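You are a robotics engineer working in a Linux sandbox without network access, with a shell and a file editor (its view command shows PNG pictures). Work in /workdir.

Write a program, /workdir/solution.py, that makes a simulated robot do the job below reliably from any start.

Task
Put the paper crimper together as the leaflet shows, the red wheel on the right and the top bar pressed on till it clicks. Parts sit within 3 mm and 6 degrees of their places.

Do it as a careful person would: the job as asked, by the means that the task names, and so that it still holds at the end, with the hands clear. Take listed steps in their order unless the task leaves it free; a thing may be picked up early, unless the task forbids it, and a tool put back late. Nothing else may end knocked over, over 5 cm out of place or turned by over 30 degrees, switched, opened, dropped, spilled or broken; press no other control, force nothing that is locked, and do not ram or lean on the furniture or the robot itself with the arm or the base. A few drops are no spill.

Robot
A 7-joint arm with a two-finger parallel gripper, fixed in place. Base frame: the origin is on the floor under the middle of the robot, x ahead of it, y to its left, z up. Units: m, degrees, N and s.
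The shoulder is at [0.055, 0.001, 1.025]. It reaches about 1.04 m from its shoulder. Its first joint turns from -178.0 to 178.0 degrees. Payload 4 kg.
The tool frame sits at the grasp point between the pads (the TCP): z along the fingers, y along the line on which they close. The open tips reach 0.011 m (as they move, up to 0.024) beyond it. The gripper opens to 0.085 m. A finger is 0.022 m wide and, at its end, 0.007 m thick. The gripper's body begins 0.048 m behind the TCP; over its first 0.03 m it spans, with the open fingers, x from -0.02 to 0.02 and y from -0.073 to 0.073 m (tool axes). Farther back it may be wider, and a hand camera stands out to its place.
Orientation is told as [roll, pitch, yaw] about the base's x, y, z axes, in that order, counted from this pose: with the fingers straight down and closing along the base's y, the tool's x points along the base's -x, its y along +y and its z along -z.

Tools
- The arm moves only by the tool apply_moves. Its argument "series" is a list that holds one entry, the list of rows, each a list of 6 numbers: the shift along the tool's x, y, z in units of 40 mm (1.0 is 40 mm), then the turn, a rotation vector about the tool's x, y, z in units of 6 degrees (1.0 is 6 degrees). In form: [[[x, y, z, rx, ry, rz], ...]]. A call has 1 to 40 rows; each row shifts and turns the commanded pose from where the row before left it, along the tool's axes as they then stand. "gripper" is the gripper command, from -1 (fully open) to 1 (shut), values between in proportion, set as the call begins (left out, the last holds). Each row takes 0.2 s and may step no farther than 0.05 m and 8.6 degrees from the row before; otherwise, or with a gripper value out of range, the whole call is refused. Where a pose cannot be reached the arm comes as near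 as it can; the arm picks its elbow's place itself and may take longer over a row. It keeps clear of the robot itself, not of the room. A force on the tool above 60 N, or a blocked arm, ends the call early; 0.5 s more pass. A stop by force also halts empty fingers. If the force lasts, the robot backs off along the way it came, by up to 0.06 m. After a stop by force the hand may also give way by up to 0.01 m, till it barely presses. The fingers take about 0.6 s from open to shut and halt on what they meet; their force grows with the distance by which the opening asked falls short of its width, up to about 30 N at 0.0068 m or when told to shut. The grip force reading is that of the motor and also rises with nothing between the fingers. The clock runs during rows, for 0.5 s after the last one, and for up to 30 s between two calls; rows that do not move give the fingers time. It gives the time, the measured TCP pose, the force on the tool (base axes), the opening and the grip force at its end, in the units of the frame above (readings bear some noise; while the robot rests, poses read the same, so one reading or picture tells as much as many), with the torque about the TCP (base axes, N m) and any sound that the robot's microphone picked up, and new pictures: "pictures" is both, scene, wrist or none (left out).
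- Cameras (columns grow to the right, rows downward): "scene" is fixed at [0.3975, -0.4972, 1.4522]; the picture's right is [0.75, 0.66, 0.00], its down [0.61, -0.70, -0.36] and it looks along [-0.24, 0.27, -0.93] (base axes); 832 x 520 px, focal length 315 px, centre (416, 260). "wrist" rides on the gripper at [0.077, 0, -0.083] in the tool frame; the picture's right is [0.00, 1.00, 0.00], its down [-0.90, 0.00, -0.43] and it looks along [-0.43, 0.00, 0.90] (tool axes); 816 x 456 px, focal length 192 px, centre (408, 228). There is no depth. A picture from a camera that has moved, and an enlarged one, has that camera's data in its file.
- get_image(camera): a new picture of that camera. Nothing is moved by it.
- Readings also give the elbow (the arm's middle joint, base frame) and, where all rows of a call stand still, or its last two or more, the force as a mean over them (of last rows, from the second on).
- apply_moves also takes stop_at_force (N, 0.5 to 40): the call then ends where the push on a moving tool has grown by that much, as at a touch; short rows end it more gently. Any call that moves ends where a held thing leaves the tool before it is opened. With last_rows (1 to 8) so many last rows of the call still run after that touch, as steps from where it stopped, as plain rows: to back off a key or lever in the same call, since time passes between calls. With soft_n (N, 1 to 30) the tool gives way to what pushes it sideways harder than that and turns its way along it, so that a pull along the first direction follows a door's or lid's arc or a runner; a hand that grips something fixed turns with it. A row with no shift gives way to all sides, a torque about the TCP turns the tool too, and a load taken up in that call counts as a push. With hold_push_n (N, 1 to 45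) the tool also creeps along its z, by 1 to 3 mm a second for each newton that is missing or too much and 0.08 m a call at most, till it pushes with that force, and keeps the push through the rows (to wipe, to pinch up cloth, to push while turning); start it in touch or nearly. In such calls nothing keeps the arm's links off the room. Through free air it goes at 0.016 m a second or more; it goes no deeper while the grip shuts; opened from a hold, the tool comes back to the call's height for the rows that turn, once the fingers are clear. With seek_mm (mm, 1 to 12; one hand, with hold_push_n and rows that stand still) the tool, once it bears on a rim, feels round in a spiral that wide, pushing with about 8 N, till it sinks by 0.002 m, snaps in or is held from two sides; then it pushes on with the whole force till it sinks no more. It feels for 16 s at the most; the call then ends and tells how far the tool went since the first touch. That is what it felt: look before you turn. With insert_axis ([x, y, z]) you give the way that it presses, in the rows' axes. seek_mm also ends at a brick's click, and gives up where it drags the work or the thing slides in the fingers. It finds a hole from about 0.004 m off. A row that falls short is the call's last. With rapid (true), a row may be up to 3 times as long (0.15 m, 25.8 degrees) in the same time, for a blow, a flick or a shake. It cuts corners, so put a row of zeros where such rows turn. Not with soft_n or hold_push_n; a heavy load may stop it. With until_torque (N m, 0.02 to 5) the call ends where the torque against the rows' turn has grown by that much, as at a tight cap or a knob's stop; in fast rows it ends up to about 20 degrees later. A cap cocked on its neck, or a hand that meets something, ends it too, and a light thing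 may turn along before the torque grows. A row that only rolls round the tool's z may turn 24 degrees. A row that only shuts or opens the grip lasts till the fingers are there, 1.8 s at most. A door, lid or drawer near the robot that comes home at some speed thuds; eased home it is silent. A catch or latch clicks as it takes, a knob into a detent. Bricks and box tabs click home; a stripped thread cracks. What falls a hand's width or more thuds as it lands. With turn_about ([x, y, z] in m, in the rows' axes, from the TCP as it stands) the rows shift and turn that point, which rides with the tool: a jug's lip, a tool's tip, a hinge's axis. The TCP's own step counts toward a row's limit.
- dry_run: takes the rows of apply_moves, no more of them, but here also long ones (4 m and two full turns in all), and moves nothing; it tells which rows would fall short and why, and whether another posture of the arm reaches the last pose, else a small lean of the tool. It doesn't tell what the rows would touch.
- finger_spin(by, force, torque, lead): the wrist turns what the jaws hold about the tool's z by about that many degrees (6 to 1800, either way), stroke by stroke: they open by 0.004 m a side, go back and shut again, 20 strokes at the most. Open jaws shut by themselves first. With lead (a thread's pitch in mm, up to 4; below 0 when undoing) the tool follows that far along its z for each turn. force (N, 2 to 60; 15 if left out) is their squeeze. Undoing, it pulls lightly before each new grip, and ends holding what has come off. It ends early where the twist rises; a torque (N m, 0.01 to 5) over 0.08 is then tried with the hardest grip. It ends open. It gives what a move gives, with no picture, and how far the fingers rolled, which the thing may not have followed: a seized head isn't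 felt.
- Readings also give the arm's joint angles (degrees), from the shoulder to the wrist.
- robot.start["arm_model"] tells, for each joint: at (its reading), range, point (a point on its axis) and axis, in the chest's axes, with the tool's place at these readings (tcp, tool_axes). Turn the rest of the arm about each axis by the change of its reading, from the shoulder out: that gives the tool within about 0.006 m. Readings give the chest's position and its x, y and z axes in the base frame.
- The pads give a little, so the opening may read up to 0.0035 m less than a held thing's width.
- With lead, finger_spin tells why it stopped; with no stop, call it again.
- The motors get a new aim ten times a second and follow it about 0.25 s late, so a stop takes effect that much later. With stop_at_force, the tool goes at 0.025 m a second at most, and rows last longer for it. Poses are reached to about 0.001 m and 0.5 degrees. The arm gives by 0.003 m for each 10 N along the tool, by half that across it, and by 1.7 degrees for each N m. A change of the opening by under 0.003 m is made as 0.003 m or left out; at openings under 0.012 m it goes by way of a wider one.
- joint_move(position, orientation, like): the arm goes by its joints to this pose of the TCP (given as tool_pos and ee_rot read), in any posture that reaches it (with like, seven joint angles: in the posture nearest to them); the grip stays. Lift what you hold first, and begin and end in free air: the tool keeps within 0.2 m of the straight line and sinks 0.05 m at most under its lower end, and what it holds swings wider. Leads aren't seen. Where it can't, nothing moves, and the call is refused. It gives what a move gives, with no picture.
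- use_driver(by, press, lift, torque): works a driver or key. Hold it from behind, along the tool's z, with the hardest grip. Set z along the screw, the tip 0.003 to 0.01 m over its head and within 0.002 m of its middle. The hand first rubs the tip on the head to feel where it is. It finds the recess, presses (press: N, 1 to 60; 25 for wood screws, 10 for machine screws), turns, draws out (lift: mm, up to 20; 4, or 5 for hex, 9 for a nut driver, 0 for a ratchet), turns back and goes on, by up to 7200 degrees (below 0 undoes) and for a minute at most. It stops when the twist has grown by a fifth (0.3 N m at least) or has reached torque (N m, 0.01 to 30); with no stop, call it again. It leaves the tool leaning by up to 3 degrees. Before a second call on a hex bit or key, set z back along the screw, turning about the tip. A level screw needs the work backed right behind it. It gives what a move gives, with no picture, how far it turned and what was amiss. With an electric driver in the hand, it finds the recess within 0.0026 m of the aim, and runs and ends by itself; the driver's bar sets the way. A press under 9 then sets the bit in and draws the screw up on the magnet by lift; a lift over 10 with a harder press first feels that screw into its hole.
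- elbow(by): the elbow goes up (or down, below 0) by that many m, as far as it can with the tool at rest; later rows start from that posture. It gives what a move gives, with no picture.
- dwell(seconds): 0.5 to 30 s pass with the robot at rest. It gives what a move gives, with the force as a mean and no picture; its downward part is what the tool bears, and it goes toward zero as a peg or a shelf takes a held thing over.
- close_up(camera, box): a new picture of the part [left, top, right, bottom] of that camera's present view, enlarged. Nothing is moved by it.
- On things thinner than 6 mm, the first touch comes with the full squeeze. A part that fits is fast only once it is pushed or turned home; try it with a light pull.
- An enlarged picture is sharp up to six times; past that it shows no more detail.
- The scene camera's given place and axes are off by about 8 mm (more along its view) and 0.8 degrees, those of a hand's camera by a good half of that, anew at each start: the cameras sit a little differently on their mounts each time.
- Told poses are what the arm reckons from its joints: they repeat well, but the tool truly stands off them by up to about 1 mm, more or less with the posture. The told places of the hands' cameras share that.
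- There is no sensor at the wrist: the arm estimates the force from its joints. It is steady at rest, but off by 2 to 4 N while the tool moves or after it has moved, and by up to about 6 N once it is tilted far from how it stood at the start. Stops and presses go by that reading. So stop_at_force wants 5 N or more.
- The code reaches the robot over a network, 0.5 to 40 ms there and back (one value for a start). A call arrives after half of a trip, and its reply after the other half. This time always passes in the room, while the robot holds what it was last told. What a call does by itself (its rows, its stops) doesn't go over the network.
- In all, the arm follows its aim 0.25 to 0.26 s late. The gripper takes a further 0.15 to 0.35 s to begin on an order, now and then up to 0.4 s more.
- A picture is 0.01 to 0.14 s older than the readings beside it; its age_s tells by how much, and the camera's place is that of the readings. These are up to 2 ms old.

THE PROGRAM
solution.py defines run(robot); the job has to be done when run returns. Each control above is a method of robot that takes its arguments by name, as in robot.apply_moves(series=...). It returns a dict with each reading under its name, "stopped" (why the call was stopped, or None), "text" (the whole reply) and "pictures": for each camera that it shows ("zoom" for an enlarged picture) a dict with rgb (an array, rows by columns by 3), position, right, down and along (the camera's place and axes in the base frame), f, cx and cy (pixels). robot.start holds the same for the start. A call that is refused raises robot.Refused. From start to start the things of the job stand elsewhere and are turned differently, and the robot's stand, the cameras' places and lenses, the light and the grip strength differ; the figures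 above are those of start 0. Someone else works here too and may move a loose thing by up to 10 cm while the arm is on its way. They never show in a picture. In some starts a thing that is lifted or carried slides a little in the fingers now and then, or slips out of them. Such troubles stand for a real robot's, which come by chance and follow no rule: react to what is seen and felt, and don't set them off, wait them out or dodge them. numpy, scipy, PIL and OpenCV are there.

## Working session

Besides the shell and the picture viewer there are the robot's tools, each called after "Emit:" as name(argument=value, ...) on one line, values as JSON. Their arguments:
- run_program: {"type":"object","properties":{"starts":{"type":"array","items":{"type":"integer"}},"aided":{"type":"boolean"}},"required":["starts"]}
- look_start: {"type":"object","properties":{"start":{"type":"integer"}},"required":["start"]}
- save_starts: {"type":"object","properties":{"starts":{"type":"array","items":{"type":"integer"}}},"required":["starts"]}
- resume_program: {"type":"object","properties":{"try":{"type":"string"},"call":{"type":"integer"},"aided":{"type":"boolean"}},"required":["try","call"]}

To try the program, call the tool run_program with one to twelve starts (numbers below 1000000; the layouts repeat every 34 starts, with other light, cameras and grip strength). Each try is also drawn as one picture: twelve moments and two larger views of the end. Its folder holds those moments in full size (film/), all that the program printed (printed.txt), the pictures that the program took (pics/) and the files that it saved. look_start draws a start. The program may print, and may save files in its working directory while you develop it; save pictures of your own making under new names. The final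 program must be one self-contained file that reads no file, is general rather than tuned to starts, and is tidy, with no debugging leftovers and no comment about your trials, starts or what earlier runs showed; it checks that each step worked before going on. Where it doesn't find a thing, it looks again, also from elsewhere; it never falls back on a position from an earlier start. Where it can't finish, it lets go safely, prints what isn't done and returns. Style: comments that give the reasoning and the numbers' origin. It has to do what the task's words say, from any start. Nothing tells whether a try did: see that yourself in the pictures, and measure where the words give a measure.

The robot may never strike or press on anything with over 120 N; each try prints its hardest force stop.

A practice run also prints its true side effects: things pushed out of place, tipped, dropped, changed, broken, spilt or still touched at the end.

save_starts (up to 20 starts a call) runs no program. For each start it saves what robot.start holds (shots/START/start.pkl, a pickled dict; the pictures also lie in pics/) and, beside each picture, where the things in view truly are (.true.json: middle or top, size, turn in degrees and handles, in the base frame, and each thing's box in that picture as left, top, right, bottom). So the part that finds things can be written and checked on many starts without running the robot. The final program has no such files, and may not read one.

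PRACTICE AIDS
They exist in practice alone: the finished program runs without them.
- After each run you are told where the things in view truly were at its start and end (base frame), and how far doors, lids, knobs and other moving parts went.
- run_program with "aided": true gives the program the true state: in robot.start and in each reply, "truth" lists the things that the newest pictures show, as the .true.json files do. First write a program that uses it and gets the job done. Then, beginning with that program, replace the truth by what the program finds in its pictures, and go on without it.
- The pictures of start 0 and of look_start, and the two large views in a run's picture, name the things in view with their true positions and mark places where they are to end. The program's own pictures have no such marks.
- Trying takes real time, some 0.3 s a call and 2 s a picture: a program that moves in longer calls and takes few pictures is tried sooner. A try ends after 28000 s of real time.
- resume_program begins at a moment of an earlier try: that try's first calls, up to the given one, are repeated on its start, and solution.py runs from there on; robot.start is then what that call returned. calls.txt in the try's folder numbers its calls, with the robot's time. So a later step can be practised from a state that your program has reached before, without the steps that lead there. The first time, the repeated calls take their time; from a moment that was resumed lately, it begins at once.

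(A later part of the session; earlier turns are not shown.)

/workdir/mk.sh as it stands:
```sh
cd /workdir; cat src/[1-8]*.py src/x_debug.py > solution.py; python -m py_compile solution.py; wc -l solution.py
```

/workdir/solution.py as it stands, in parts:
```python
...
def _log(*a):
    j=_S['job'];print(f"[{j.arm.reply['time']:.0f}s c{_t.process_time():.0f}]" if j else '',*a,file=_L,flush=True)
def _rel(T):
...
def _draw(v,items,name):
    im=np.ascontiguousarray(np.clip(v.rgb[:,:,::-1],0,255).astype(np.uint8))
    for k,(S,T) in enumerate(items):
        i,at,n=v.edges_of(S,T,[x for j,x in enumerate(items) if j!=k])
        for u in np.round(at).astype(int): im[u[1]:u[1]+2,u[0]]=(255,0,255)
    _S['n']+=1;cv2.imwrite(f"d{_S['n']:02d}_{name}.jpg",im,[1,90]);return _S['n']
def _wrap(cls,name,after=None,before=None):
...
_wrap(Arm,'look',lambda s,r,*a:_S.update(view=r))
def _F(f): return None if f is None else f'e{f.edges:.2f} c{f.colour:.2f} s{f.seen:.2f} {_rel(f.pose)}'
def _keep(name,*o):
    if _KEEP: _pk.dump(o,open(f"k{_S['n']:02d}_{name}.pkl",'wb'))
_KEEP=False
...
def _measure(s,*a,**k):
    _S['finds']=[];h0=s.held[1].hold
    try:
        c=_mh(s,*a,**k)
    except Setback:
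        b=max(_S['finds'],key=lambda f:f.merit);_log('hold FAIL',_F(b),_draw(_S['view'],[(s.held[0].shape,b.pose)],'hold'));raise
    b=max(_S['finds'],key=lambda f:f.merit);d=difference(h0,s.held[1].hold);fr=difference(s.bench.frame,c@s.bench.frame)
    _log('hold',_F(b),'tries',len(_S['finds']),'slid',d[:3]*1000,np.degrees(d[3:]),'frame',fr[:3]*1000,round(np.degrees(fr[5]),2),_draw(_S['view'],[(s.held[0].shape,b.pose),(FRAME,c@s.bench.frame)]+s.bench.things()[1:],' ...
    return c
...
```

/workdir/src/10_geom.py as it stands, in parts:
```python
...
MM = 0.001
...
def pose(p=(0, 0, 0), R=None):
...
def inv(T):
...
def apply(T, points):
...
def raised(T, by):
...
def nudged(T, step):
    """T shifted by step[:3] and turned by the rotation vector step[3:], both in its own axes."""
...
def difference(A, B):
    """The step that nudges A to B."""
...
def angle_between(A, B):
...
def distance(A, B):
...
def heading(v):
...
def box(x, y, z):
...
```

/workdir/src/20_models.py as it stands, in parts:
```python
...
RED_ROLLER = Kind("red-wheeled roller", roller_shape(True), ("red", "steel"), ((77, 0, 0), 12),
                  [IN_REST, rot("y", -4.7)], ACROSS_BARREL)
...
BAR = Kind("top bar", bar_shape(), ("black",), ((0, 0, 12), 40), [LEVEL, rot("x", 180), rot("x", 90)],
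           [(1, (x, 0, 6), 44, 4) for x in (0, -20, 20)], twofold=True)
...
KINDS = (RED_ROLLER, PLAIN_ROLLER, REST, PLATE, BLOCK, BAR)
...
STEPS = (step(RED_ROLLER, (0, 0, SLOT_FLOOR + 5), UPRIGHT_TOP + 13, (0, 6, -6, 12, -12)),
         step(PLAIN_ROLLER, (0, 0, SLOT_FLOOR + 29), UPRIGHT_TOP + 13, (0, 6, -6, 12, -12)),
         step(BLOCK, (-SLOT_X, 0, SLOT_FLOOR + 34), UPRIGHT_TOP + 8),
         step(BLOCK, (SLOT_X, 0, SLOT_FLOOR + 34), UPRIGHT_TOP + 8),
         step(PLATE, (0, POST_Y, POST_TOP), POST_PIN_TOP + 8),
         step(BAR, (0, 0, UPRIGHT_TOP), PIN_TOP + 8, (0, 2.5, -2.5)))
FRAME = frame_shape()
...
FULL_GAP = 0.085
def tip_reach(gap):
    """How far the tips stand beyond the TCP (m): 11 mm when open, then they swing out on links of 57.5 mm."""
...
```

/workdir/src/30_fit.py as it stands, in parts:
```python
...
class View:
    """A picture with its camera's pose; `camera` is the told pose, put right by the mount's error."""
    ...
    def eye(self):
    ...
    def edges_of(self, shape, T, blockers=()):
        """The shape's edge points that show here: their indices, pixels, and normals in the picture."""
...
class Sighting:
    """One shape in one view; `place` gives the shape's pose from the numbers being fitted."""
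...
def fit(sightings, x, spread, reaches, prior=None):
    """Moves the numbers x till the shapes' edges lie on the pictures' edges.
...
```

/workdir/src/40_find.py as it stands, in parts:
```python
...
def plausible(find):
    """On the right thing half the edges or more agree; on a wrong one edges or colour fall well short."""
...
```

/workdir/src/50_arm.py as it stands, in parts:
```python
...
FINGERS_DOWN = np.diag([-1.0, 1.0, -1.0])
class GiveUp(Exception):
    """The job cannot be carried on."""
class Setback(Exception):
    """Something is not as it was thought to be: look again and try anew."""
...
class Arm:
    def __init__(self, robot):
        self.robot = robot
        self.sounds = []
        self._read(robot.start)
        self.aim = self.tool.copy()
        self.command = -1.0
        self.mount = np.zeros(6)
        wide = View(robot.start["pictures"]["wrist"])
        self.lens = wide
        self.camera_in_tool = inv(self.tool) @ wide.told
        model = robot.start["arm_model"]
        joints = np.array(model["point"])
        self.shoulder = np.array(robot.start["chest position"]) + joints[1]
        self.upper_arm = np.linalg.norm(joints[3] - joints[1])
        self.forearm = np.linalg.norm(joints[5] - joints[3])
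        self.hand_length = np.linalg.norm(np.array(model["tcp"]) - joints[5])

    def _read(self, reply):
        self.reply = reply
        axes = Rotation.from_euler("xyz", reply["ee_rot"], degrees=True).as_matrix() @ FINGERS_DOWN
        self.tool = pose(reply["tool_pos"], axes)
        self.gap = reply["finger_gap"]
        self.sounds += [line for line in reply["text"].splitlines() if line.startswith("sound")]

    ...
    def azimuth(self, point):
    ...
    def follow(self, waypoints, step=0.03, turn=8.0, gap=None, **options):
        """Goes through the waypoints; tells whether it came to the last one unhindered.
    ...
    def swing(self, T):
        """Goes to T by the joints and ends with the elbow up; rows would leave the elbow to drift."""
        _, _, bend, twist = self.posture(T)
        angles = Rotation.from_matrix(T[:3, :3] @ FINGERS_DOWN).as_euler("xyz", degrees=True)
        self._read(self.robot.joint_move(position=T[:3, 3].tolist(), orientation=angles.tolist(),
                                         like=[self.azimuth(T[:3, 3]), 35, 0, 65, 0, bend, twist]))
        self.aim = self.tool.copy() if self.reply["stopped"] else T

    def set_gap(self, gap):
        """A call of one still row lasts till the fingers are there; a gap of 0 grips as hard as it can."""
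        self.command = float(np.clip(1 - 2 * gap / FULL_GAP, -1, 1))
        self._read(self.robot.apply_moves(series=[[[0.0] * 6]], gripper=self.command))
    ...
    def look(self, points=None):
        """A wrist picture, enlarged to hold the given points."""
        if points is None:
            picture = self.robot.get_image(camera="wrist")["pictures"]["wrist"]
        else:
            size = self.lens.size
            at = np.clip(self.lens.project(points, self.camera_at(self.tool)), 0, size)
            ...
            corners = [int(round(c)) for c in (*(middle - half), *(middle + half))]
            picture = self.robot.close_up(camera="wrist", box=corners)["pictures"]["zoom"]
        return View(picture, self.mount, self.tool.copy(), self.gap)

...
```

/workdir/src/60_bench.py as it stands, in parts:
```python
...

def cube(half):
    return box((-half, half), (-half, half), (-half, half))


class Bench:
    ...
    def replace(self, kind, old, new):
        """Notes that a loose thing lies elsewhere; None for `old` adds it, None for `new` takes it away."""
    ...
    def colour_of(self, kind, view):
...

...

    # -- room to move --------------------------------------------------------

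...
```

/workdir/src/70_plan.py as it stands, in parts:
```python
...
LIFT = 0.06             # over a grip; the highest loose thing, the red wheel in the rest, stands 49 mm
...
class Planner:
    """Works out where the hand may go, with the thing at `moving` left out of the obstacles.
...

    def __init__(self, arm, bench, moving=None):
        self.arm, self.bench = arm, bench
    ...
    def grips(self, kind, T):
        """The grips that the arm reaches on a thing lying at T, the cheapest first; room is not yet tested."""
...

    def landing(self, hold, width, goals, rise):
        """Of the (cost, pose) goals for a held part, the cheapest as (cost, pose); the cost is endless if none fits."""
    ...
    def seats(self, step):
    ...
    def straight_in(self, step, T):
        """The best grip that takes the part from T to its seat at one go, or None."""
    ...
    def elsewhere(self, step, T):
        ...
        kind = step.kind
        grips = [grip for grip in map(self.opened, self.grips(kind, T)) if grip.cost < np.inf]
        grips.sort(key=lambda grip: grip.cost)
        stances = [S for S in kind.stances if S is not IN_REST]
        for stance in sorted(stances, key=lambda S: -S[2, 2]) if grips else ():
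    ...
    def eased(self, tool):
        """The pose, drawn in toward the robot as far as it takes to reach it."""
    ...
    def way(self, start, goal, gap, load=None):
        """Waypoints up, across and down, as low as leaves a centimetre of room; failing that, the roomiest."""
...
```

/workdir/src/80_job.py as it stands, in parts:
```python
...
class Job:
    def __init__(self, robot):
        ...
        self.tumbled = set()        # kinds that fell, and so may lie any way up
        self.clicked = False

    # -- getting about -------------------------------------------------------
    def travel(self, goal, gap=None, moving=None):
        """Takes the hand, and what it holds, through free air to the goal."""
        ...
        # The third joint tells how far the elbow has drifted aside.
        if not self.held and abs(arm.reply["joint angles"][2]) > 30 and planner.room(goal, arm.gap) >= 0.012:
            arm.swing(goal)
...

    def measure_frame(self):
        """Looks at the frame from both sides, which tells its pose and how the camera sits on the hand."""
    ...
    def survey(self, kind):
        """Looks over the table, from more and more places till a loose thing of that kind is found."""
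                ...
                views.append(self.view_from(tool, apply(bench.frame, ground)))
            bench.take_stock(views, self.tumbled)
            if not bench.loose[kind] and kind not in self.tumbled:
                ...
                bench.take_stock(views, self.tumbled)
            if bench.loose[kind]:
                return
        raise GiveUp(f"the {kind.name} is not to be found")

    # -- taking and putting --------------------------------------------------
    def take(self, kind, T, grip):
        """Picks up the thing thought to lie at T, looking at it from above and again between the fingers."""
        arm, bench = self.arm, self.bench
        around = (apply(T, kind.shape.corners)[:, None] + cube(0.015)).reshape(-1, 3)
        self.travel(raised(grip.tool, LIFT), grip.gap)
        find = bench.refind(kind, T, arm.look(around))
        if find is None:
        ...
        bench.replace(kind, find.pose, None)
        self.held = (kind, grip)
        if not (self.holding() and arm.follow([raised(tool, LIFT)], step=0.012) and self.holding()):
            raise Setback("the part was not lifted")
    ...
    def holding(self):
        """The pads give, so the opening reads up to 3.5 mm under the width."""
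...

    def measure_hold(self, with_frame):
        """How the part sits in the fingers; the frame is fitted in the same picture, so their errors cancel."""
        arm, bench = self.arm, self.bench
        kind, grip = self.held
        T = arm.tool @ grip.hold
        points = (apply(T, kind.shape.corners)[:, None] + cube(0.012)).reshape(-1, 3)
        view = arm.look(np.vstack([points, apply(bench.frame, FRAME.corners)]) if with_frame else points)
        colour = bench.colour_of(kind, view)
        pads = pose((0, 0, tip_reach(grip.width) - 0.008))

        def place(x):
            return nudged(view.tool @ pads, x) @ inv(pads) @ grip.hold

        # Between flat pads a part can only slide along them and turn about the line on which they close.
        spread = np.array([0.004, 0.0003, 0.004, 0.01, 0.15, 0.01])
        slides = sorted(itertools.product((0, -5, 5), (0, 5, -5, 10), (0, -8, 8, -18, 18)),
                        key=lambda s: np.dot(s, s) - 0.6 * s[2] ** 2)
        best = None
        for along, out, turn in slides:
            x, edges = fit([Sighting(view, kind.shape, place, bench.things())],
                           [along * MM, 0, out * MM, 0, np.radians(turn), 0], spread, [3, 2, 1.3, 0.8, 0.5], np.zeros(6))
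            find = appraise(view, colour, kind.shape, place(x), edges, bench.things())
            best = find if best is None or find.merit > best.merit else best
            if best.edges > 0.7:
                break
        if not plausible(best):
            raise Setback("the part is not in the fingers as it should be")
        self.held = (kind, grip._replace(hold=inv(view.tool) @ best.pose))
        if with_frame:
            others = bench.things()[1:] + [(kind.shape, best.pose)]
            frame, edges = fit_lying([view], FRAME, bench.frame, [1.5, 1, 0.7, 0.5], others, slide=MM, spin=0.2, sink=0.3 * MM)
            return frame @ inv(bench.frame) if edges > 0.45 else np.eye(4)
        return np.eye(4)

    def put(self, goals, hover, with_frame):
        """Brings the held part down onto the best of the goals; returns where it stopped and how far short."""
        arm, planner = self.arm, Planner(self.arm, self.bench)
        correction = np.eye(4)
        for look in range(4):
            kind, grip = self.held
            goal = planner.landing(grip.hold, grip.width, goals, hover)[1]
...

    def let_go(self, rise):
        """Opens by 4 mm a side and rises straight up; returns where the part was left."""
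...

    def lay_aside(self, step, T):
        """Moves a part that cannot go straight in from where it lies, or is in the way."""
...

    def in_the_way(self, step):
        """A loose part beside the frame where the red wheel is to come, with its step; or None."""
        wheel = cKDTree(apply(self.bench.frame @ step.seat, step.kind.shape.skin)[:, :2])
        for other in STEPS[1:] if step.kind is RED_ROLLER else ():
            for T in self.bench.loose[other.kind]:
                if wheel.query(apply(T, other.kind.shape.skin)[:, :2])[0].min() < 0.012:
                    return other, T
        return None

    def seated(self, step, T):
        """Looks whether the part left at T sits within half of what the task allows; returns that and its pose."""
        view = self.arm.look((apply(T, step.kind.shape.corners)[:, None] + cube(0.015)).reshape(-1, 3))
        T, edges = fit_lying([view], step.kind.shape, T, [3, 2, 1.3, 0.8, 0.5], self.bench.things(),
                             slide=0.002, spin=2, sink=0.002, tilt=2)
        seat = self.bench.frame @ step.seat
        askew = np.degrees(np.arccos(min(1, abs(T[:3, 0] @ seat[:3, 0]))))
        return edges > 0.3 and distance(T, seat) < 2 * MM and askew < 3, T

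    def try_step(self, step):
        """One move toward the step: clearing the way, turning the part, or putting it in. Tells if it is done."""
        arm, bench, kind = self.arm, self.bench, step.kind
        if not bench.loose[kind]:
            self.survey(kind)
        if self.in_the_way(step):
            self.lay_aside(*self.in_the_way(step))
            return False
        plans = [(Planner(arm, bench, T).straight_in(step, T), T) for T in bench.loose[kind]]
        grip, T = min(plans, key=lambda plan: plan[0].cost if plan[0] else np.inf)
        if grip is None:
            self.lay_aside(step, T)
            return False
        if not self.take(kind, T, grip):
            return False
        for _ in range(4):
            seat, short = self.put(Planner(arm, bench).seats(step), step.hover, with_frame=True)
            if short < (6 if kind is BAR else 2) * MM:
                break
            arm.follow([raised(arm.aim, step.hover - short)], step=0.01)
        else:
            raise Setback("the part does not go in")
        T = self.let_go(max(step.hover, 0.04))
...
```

View /workdir/v/a.jpg

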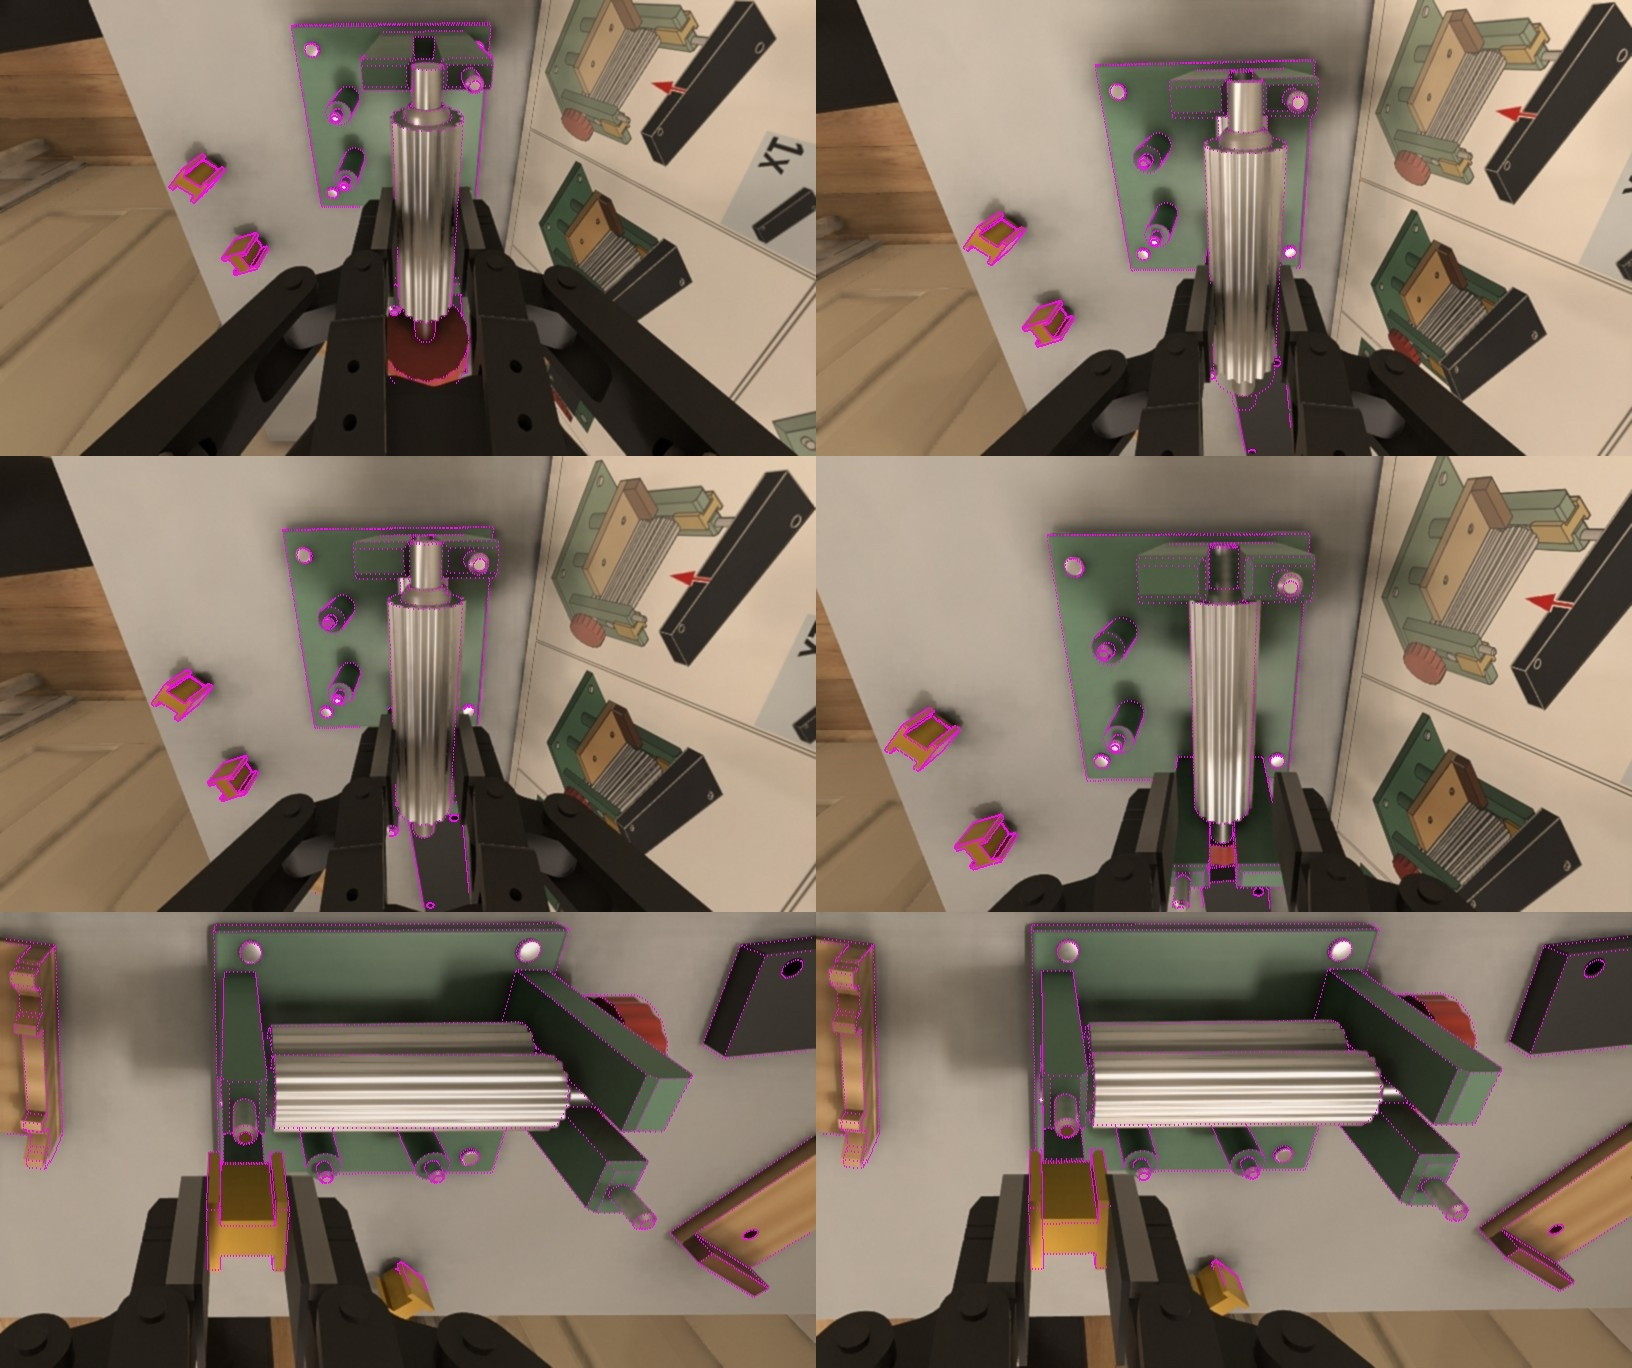

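View /workdir/v/b.jpg

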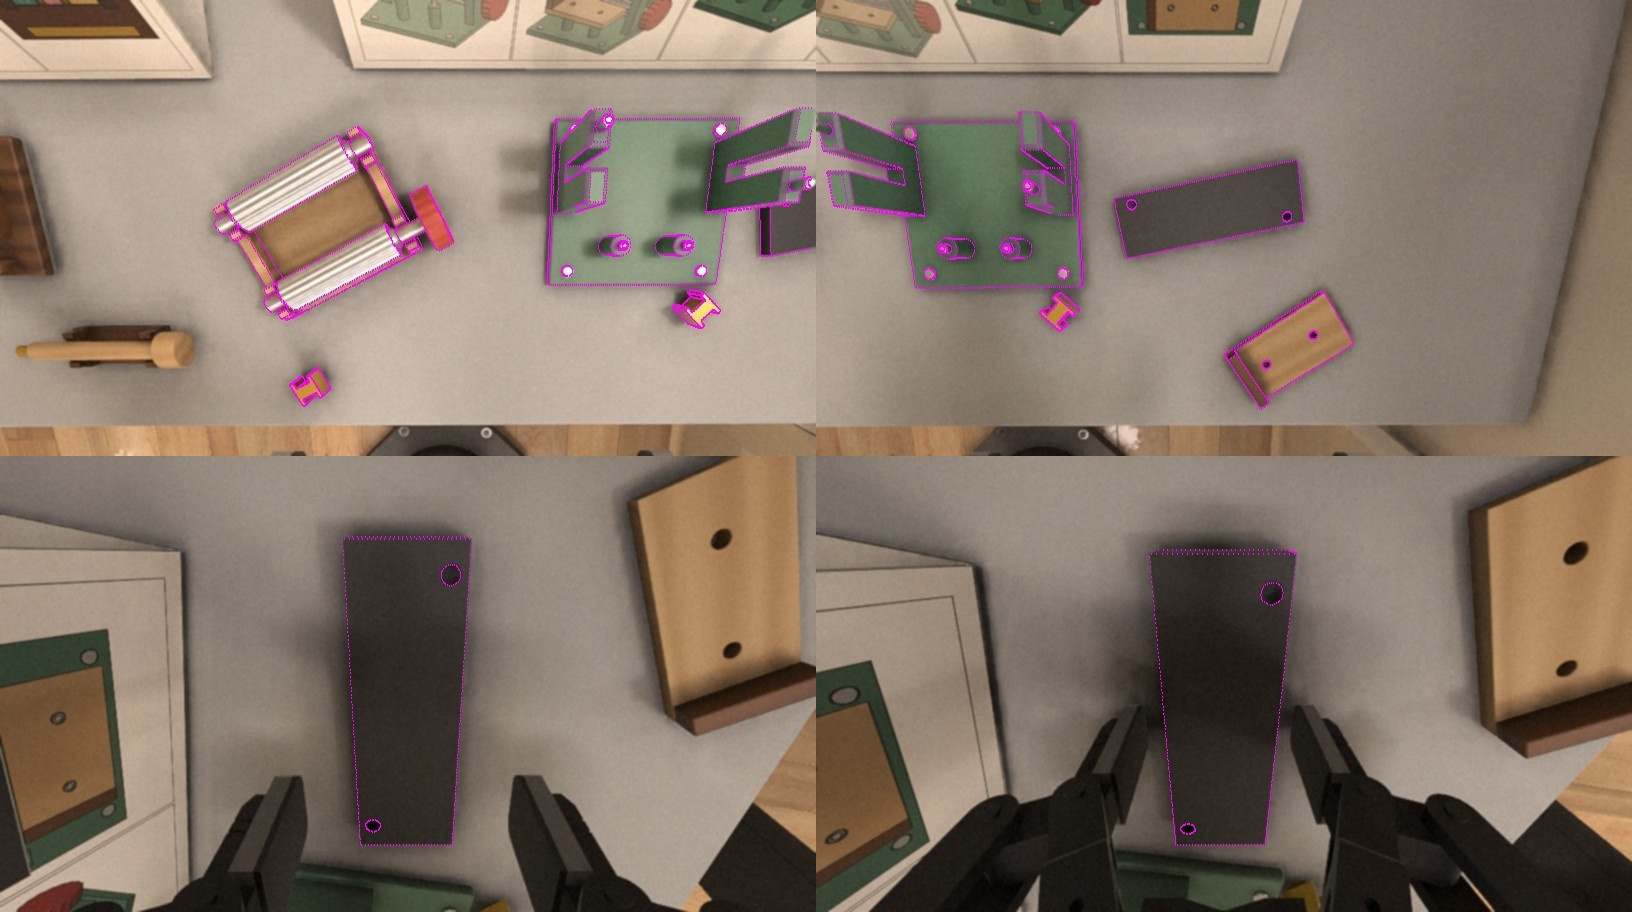

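```bash
cd /workdir; df -h . | tail -1; python - <<'E'
s=open('src/80_job.py').read()
a=s.index('    def measure_hold(self'); b=s.index('    def let_go(self')
s=s[:a]+'''    def measure_hold(self, with_frame):
        """How the part sits in the fingers; the frame is fitted in the same picture, so their errors cancel."""
        arm, bench = self.arm, self.bench
        kind, grip = self.held
        points = around(kind.shape, arm.tool @ grip.hold, 0.012)
        view = arm.look(np.vstack([points, apply(bench.frame, FRAME.corners)]) if with_frame else points)
        find = bench.in_hand(kind, grip, view)
        if find is None:
            raise Setback("the part is not in the fingers as it should be")
        self.held = (kind, grip._replace(hold=inv(view.tool) @ find.pose))
        if with_frame:
            others = bench.things()[1:] + [(kind.shape, find.pose)]
            frame, edges = fit_lying([view], FRAME, bench.frame, [1.5, 1, 0.7, 0.5], others, slide=MM, spin=0.2, sink=0.3 * MM)
            if edges > 0.45:
                return frame @ inv(bench.frame)
        return np.eye(4)

    def put(self, goals, hover, with_frame):
        """Brings the held part down onto the best of the goals; returns that goal and how far short it stopped."""
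        arm, planner = self.arm, Planner(self.arm, self.bench)
        correction, chosen = np.eye(4), []
        for look in range(5):
            grip = self.held[1]
            goal = planner.landing(grip.hold, grip.width, chosen, hover)[1]
            kept = goal is not None
            if not kept:
                goal = planner.landing(grip.hold, grip.width, goals, hover)[1]
            if goal is None:
                raise Setback("the part has slid too far in the fingers")
            chosen, tool = [(0, goal)], correction @ goal @ inv(grip.hold)
            if kept and distance(arm.aim, raised(tool, hover)) < 2 * MM and angle_between(arm.aim, tool) < 2:
                break
            if kept:
                arm.follow([raised(tool, hover + 0.006), raised(tool, hover)], step=0.008, turn=4)
            else:
                # The first look is from higher up, in case the part has slid down on the way.
                self.travel(planner.eased(raised(tool, hover + 0.012)))
            if not self.holding():
                raise Setback("the part slipped out")
            correction = self.measure_hold(with_frame)
        else:
            raise Setback("the part does not keep still in the fingers")
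        arm.follow([raised(tool, hover - 0.003)], step=0.005)
        # The arm gives by 3 mm for 10 N, so the aim lies well below the goal.
        arm.follow([raised(tool, -0.008)], step=0.004, stop_at_force=9)
        if not self.holding():
            raise Setback("the part slipped out")
        return correction @ goal, arm.tool[2, 3] - tool[2, 3]

'''+s[b:]
s=s.replace('''        around = (apply(T, kind.shape.corners)[:, None] + cube(0.015)).reshape(-1, 3)
''','''        points = around(kind.shape, T, 0.015)
''').replace('arm.look(around))','arm.look(points))')
s=s.replace("        self.held = (kind, grip)\n        if not (self.holding()","        self.held = (kind, grip._replace(tool=tool))\n        if not (self.holding()")
a=s.index('    def in_the_way(self')
s=s[:a]+'''    def in_the_way(self, step):
        """A loose part beside the frame that the red wheel would come down on or shut in, with its step; or None."""
        wheel = apply(self.bench.frame @ step.seat, step.kind.shape.skin)
        for other in STEPS[1:] if step.kind is RED_ROLLER else ():
            for T in self.bench.loose[other.kind]:
                apart = cKDTree(wheel[:, :2]).query(apply(T, other.kind.shape.skin)[:, :2])[0].min()
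                if apart < 0.04:
                    planner = Planner(self.arm, self.bench, T)
                    planner.obstacles = np.vstack([planner.obstacles, wheel])
                    if apart < 0.005 or not planner.open_grips(other.kind, T):
                        return other, T
        return None

    def seated(self, step, T):
        """Looks whether the part left at T sits within two thirds of what the task allows; returns that and its pose."""
        view = self.arm.look(around(step.kind.shape, T, 0.015))
        T, edges = fit_lying([view], step.kind.shape, T, [3, 2, 1.3, 0.8, 0.5], self.bench.things(),
                             slide=0.002, spin=2, sink=0.002, tilt=2)
        seat = self.bench.frame @ step.seat
        askew = np.degrees(np.arccos(min(1, abs(T[:3, 0] @ seat[:3, 0]))))
        return edges > 0.3 and distance(T, seat) < 2 * MM and askew < 4, T

    def press(self, T):
        """Presses the bar lying at T with the shut fingertips, harder each time, till it clicks."""
        arm = self.arm
        axes = arm.aim[:3, :3]
        for along, force in ((0, 25), (0, 40), (-0.035, 40), (0.035, 40)):
            if self.clicked():
                break
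            tool = pose(apply(T, (along, 0, 0.012)) - tip_reach(0) * axes[:, 2], axes)
            arm.follow([raised(tool, 0.016)], step=0.012, gap=0)
            arm.set_gap(0)
            arm.follow([raised(tool, 0.006)], step=0.005)
            # Slow rows, since the stop comes a quarter of a second late.
            arm.follow([raised(tool, -0.018)], step=0.0012, stop_at_force=force)
            arm.follow([raised(tool, 0.016)], step=0.008)
        arm.follow([Planner(arm, self.bench).eased(raised(arm.aim, 0.03))], step=0.012, gap=FULL_GAP)

    def clicked(self):
        return any("click" in sound for sound in self.arm.sounds)

    def try_step(self, step):
        """One move toward the step: clearing the way, turning the part, or putting it in. Tells if it is done."""
        arm, bench, kind = self.arm, self.bench, step.kind
        if not bench.loose[kind]:
            self.survey(kind)
        if self.in_the_way(step):
            self.lay_aside(*self.in_the_way(step))
            return False
        plans = [(Planner(arm, bench, T).straight_in(step, T), T) for T in bench.loose[kind]]
        grip, T = min(plans, key=lambda plan: plan[0].cost if plan[0] else np.inf)
        if grip is None:
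            self.lay_aside(step, T)
            return False
        if not self.take(kind, T, grip):
            return False
        arm.sounds.clear()
        for _ in range(4):
            seat, short = self.put(Planner(arm, bench).seats(step), step.hover, with_frame=True)
            # Caught on top, a part stops 8 mm under its hover; 4 mm farther down it is well past the chamfers.
            if short < min(step.hover - 0.012, 0.008):
                break
            arm.follow([raised(arm.aim, step.hover - short)], step=0.01)
        else:
            raise Setback("the part does not go in")
        T = self.let_go(max(step.hover, 0.04))
        if kind is BAR:
            self.press(seat)
        sits, T = self.seated(step, seat)
        bench.fitted.append((kind, seat))
        return True

    def recover(self):
        """Puts back what is still in the fingers, lifts the hand clear, and forgets where the loose things lay."""
        arm = self.arm
        if self.held:
            arm.set_gap(0)
            self.tumbled.add(self.held[0])
            if self.holding():
                self.put_back()
            self.held = None
        arm.follow([Planner(arm, self.bench).eased(raised(arm.aim, max(0, self.bench.level + 0.14 - arm.aim[2, 3])))], step=0.012)
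        self.stale = True

    def put_back(self):
        """Lowers the held part where it was taken, till it touches."""
        kind, grip = self.held
        try:
            self.travel(raised(grip.tool, LIFT))
        except Setback:
            if not self.holding():
                return
        self.arm.follow([raised(self.arm.aim, grip.tool[2, 3] - self.arm.aim[2, 3] - 0.004)], step=0.004, stop_at_force=7)
        self.let_go(LIFT)

    def do(self, step):
        for _ in range(12):
            try:
                if self.try_step(step):
                    return
            except Setback:
                self.recover()
        raise GiveUp(f"the {step.kind.name} would not go in")

    def work(self):
        self.measure_frame()
        for step in STEPS:
            self.do(step)


def run(robot):
    job = Job(robot)
    try:
        job.work()
    except GiveUp as why:
        print(f"Not finished: {why}.")
'''
s=s.replace("        self.clicked = False\n","        self.stale = True           # whether the table has to be looked over again\n")
s=s.replace("        if not bench.loose[kind]:\n            self.survey(kind)\n        if self.in_the_way","        if self.stale or not bench.loose[kind]:\n            self.survey(kind)\n        if self.in_the_way")
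s=s.replace("            if bench.loose[kind]:\n                return\n","            if bench.loose[kind]:\n                self.stale = False\n                return\n")
s=s.replace("if short < min(step.hover - 0.012, 0.008):","if short < min(step.hover - 0.011, 0.008):")
s=s.replace("4 mm farther down it is well past","3 mm farther down it is past")
open('src/80_job.py','w').write(s)

s=open('src/60_bench.py').read()
s=s.replace('''def cube(half):
    return box((-half, half), (-half, half), (-half, half))
''','''def around(shape, T, margin):
    """Points that enclose the shape with a margin, for framing a picture."""
    return (apply(T, shape.corners)[:, None] + box(*[(-margin, margin)] * 3)).reshape(-1, 3)
''')
s=s.replace('''    # -- room to move''','''    def in_hand(self, kind, grip, view):
        """The Find of the held part, or None. Between flat pads it can only slide along them and turn in their plane."""
        colour, things = self.colour_of(kind, view), self.things()
        pads = pose((0, 0, tip_reach(grip.width) - 0.008))

        def place(x):
            return nudged(view.tool @ pads, x) @ inv(pads) @ grip.hold

        def fitted(along, out, turn, freedom):
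            spread = np.array([MM * freedom, 0.3 * MM, 0.5 * MM * freedom, 0.01, 0.015 * freedom, 0.01])
            x, edges = fit([Sighting(view, kind.shape, place, things)], [along * MM, 0, out * MM, 0, np.radians(turn), 0],
                           spread, [3, 2, 1.3, 0.8, 0.5], np.zeros(6))
            return appraise(view, colour, kind.shape, place(x), edges, things)

        best = fitted(0, 0, 0, 1)
        if best.edges < 0.8:
            slid = max((fitted(*start, 8) for start in itertools.product((0, -5, 5), (0, 5, -5, 10), (0, -10, 10))),
                       key=lambda find: find.edges)
            if slid.edges > best.edges + 0.1 or not plausible(best):
                best = slid
        return best if plausible(best) else None

    # -- room to move''')
open('src/60_bench.py','w').write(s)

s=open('src/70_plan.py').read()
s=s.replace('''    def landing(self''','''    def open_grips(self, kind, T):
        """The grips that have room, the cheapest first."""
        return sorted((grip for grip in map(self.opened, self.grips(kind, T)) if grip.cost < np.inf), key=lambda grip: grip.cost)

    def landing(self''')
s=s.replace('''        grips = [grip for grip in map(self.opened, self.grips(kind, T)) if grip.cost < np.inf]
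        grips.sort(key=lambda grip: grip.cost)
''','''        grips = self.open_grips(kind, T)
''')
open('src/70_plan.py','w').write(s)

s=open('src/50_arm.py').read()
s=s.replace('''        self._read(self.robot.joint_move(position=T[:3, 3].tolist(), orientation=angles.tolist(),
                                         like=[self.azimuth(T[:3, 3]), 35, 0, 65, 0, bend, twist]))
        self.aim = self.tool.copy() if self.reply["stopped"] else T
''','''        try:
            self._read(self.robot.joint_move(position=T[:3, 3].tolist(), orientation=angles.tolist(),
                                             like=[self.azimuth(T[:3, 3]), 35, 0, 65, 0, bend, twist]))
            self.aim = self.tool.copy() if self.reply["stopped"] else T
        except self.robot.Refused:
            self.follow([T])
''')
s=s.replace('''if line.startswith("sound")]''','''if "sound" in line or "click" in line]''')
open('src/50_arm.py','w').write(s)
E
cat > src/x_debug.py <<'E'


import time as _t, traceback as _tb, pickle as _pk
np.set_printoptions(precision=1,suppress=True,linewidth=200)
_L=open('log.txt','w');_S={'n':0,'view':None,'job':None,'sum':[]}
_KEEP=True
def _log(*a):
    j=_S['job'];print(f"[{j.arm.reply['time']:.0f}s c{_t.process_time():.0f}]" if j else '',*a,file=_L,flush=True)
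def _rel(T):
    b=_S['job'].bench
    if T is None: return None
    D=inv(b.frame)@T if b else T
    return '[%.1f %.1f %.1f|%.1f %.1f %.1f]'%(*(D[:3,3]*1000),*Rotation.from_matrix(D[:3,:3]).as_euler('xyz',degrees=True))
def _draw(v,items,name):
    im=np.ascontiguousarray(np.clip(v.rgb[:,:,::-1],0,255).astype(np.uint8))
    for k,(S,T) in enumerate(items):
        i,at,n=v.edges_of(S,T,[x for j,x in enumerate(items) if j!=k])
        for u in np.round(at).astype(int): im[u[1]:u[1]+2,u[0]]=(255,0,255)
    _S['n']+=1;cv2.imwrite(f"d{_S['n']:02d}_{name}.jpg",im,[1,90]);return f"d{_S['n']:02d}"
def _wrap(cls,name,after=None,before=None):
    f=getattr(cls,name)
    def g(self,*a,**k):
        if before: before(self,*a,**k)
        r=f(self,*a,**k)
        if after: after(self,r,*a,**k)
        return r
    setattr(cls,name,g)
_vi=View.__init__
def _vinit(s,p,mount=np.zeros(6),tool=None,gap=None):
    _vi(s,p,mount,tool,gap);s._raw=(p,mount.copy(),tool,gap)
View.__init__=_vinit
def _pack(v):
    p,m,t,g=v._raw;q={k:p[k] for k in('position','right','down','along','f','cx','cy')};q['png']=cv2.imencode('.png',np.asarray(p['rgb'],np.uint8))[1];return q,m,t,g
def _keep(name,views,**o):
    if not _KEEP: return
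    j=_S['job'];b=j.bench
    _pk.dump(dict(views=[_pack(v) for v in views],frame=b.frame,white=b.white,edges=b.edges,clutter=b.clutter,loose={k.name:v for k,v in b.loose.items()},fitted=[(k.name,T) for k,T in b.fitted],truth=_S.get('truth'),**o),open(f"k{_S['n']:02d}_{name}.pkl",'wb'))
class _Spy:
    def __init__(s,r): s.r=r
    def __getattr__(s,n):
        f=getattr(s.r,n)
        if n in('close_up','get_image'):
            def g(**k):
                x=f(**k);_S['truth']=x.get('truth');return x
            return g
        return f
_wrap(Job,'__init__',lambda s,r,*a:_S.update(job=s))
def _mv(s,r,*a,**k):
    R=s.reply;_log('  move',r,_rel(s.tool@pose(R=FINGERS_DOWN)),'gap',round(s.gap*1000,1),'F',R['force'],'j',np.round(R['joint angles']).astype(int),(R['stopped'] or '')[:60],[l for l in R['text'].splitlines() if 'sound' in l or 'click' in l or 'reach' in l] or '')
_wrap(Arm,'follow',_mv);_wrap(Arm,'swing',_mv);_wrap(Arm,'set_gap',_mv)
_wrap(Arm,'look',lambda s,r,*a:_S.update(view=r))
def _F(f): return None if f is None else f'e{f.edges:.2f} c{f.colour:.2f} s{f.seen:.2f} {_rel(f.pose)}'
def _rf(s,r,kind,T,v):
    _log('refind',kind.name,_F(r),_draw(v,[(kind.shape,r.pose if r else T)],'refind'));_keep('refind',[v],kind=kind.name,T=T)
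_wrap(Bench,'refind',_rf)
def _stock(s,r,views,tumbled):
    _log('stock',' '.join(k.name[:5]+_rel(T) for k in KINDS for T in s.loose[k]),[_draw(v,s.things(),'stock') for v in views[-2:]],{k:int(np.linalg.norm(apply(inv(s.frame),a))*1000) for k,(a,o) in s.edges.items()});_keep('stock',views,tumbled=[k.name for k in tumbled])
_wrap(Bench,'take_stock',_stock)
_wrap(Job,'measure_frame',lambda s,r:_log('frame',s.bench.frame[:3,3]*1000,round(heading(s.bench.frame[:3,0]),2),'mount',s.arm.mount[:3]*1000,np.degrees(s.arm.mount[3:])))
def _pitch(T): return round(float(np.degrees(np.arcsin(T[2,0]))))
_wrap(Job,'take',None,lambda s,kind,T,g:_log('TAKE',kind.name,_rel(T),'cost',round(g.cost),'pitch',_pitch(g.tool),'w',g.width,'gap',round(g.gap,3)))
_ap=appraise
def appraise(*a):
    f=_ap(*a);_S.setdefault('finds',[]).append(f);return f
def _ih(s,r,kind,grip,v):
    f=_S['finds'];b=r or max(f,key=lambda f:f.edges);d=difference(grip.hold,inv(v.tool)@b.pose)
    _log('hold' if r else 'hold FAIL',_F(b),f'nom e{f[0].edges:.2f} max e{max(x.edges for x in f):.2f} slid',d[:3]*1000,np.degrees(d[3:]),_draw(v,[(kind.shape,b.pose)]+s.things(),'hold'));_keep('hold',[v],kind=kind.name,grip=tuple(grip))
    if np.linalg.norm(d[:3])>0.0025 or np.linalg.norm(d[3:])>0.05: _S['sum'].append(f'slid({kind.name[:5]})')
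_wrap(Bench,'in_hand',_ih,lambda *a:_S.update(finds=[]))
_wrap(Job,'put',lambda s,r,*a,**k:_log('PUT',_rel(r[0]),'short',round(r[1]*1000,1)))
_fl=fit_lying
def fit_lying(*a,**k):
    r=_fl(*a,**k);_S['edges']=r[1];return r
def _se(s,r,step,T):
    _log('seated',r[0],_rel(r[1]),'e',round(_S['edges'],2),_draw(_S['view'],[(step.kind.shape,r[1])]+s.bench.things(),'seated'));_keep('seated',[_S['view']],kind=step.kind.name,T=T)
    if not r[0]: _S['sum'].append(f'unseated({step.kind.name[:5]})')
_wrap(Job,'seated',_se)
_wrap(Job,'lay_aside',None,lambda s,step,T:(_log('ASIDE',step.kind.name,_rel(T)),_S['sum'].append(f'aside({step.kind.name[:5]})')))
_si=Setback.__init__
def _sb(self,*a): _si(self,*a);_log('SETBACK',*a);_S['sum'].append(a[0][-22:])
Setback.__init__=_sb
_run=run
def run(robot):
    try: _run(_Spy(robot))
    except Exception: _log(_tb.format_exc());print('CRASH',_tb.format_exc()[-300:])
    _log('END',_S['job'].arm.sounds);print('; '.join(_S['sum']),_S['job'].arm.sounds)
E
sh mk.sh
```

```text
/dev/vda        252G  2.1G   80G   3% /
1704 solution.py
```

Emit:
run_program(starts=[2,7,0], aided=true)

```text
start 2: the program ran to its end; ended at 228 s after 131 calls; force stops 0; side effects: none; picture: runs/012_start2/film.png
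truly, at the start (base frame, m): red-wheeled roller middle [0.333, 0.468, 0.767], turned 98.0 degrees; plain fluted roller middle [0.377, 0.516, 0.767], turned 80.0 degrees; bearing block middle [0.464, 0.187, 0.752], turned -25.0 degrees; bearing block middle [0.402, 0.226, 0.752], turned 1.0 degrees; feed plate middle [0.575, 0.132, 0.75], turned 12.0 degrees; top bar middle [0.649, 0.226, 0.746], turned -39.0 degrees; spindle middle [0.107, 0.568, 0.764], turned -45.0 degrees; roller rest middle [0.352, 0.496, 0.754], turned -52.0 degrees; spindle rest middle [0.111, 0.564, 0.752], turned -45.0 degrees; crimper leaflet middle [0.596, 0.468, 0.88], turned -45.0 degrees; dispenser stand middle [0.108, 0.716, 0.772], turned -45.0 degrees; red end knob middle [-0.006, 0.673, 0.749], turned 45.0 degrees
truly, at the end (base frame, m): red-wheeled roller middle [0.497, 0.355, 0.774], turned -135.0 degrees; bearing block middle [0.45, 0.401, 0.815], turned -45.0 degrees; feed plate middle [0.455, 0.328, 0.788], turned -45.0 degrees; top bar middle [0.489, 0.362, 0.834], turned -45.0 degrees; crimper leaflet middle [0.596, 0.468, 0.88], turned -45.0 degrees; roller rest middle [0.351, 0.495, 0.754], turned -53.0 degrees; spindle middle [0.107, 0.568, 0.764], turned -45.0 degrees; spindle rest middle [0.111, 0.564, 0.752], turned -45.0 degrees
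 []

start 7: the program ran to its end; ended at 291 s after 163 calls; force stops 0; side effects: none; picture: runs/012_start7/film.png
truly, at the start (base frame, m): red-wheeled roller middle [0.439, 0.472, 0.767], turned 131.0 degrees; plain fluted roller middle [0.449, 0.536, 0.767], turned 113.0 degrees; bearing block middle [0.336, 0.433, 0.752], turned -19.0 degrees; bearing block middle [0.598, 0.259, 0.752], turned 2.0 degrees; feed plate middle [0.704, 0.106, 0.75], turned -11.0 degrees; top bar middle [0.732, 0.23, 0.746], turned 146.0 degrees; spindle middle [0.248, 0.568, 0.764], turned -45.0 degrees; spindle rest middle [0.253, 0.564, 0.752], turned -45.0 degrees
truly, at the end (base frame, m): red-wheeled roller middle [0.639, 0.355, 0.774], turned -135.0 degrees; bearing block middle [0.591, 0.402, 0.815], turned -45.0 degrees; feed plate middle [0.597, 0.328, 0.788], turned -45.0 degrees; top bar middle [0.631, 0.362, 0.834], turned 135.0 degrees; crimper leaflet middle [0.741, 0.47, 0.88], turned -45.0 degrees; roller rest middle [0.439, 0.506, 0.754], turned -19.0 degrees; spindle middle [0.248, 0.568, 0.764], turned -45.0 degrees; spindle rest middle [0.253, 0.564, 0.752], turned -45.0 degrees
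me down round the part; slid(plain); slid(plain); stopped on the way; slid(feed ) []

start 0: the program ran to its end; ended at 389 s after 165 calls; force stops 0; side effects: none; picture: runs/012_start0/film.png
truly, at the start (base frame, m): red-wheeled roller middle [0.525, -0.308, 0.767], turned 23.0 degrees; plain fluted roller middle [0.583, -0.338, 0.767], turned 5.0 degrees; bearing block middle [0.547, -0.467, 0.752], turned 80.0 degrees; bearing block middle [0.257, -0.597, 0.752], turned -118.0 degrees; feed plate middle [0.325, -0.504, 0.75], turned 77.0 degrees; top bar middle [0.222, -0.664, 0.746], turned -47.0 degrees; door middle [-0.404, -0.334, 0.999], turned to 0.0 degrees (shut 0.0, open 100.0)
truly, at the end (base frame, m): red-wheeled roller middle [0.461, -0.532, 0.774], turned -45.0 degrees; plain fluted roller middle [0.468, -0.525, 0.798], turned 135.0 degrees; bearing block middle [0.542, -0.459, 0.753], turned 94.0 degrees; bearing block middle [0.508, -0.485, 0.815], turned -135.0 degrees; feed plate middle [0.325, -0.504, 0.75], turned 77.0 degrees; top bar middle [0.222, -0.664, 0.746], turned -47.0 degrees; crimper leaflet middle [0.586, -0.617, 0.88], turned -135.0 degrees; roller rest middle [0.558, -0.319, 0.754], turned -127.0 degrees
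truly, parts that move: door turns from 0 (shut) to 100 (open) degrees: 0 at the start, 0 to 0 on the way, 0 at the end
solution.py:1675: UserWarning: Gimbal lock detected. Setting third angle to zero since it is not possible to uniquely determine all angles.
  _log('stock',' '.join(k.name[:5]+_rel(T) for k in KINDS for T in s.loose[k]),[_draw(v,s.things(),'stock') for v in views[-2:]],{k:int(np.linalg.norm(apply(inv(s.frame),a))*1000) for k,(a,o) in s.edges.items()});_keep('stock',views,tumbled=[k.name for k in tumbled])
solution.py:1641: UserWarning: Gimbal lock detected. Setting third angle to zero since it is not possible to uniquely determine all angles.
  if before: before(self,*a,**k)
Not finished: the bearing block would not go in.
slid(plain); slid(plain); slid(plain); slid(plain); aside(beari); the part is gone; the part is gone; aside(beari); he part was not lifted; aside(beari); take the bearing block; aside(beari); take the bearing block; aside(beari); take the bearing block; aside(beari); take the bearing block; aside(beari); take the bearing block; aside(beari); take the bearing block; aside(beari); take the bearing block; aside(beari); take the bearing block; aside(beari); take the bearing block; aside(beari); take the bearing block; aside(beari); take the bearing block []
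```

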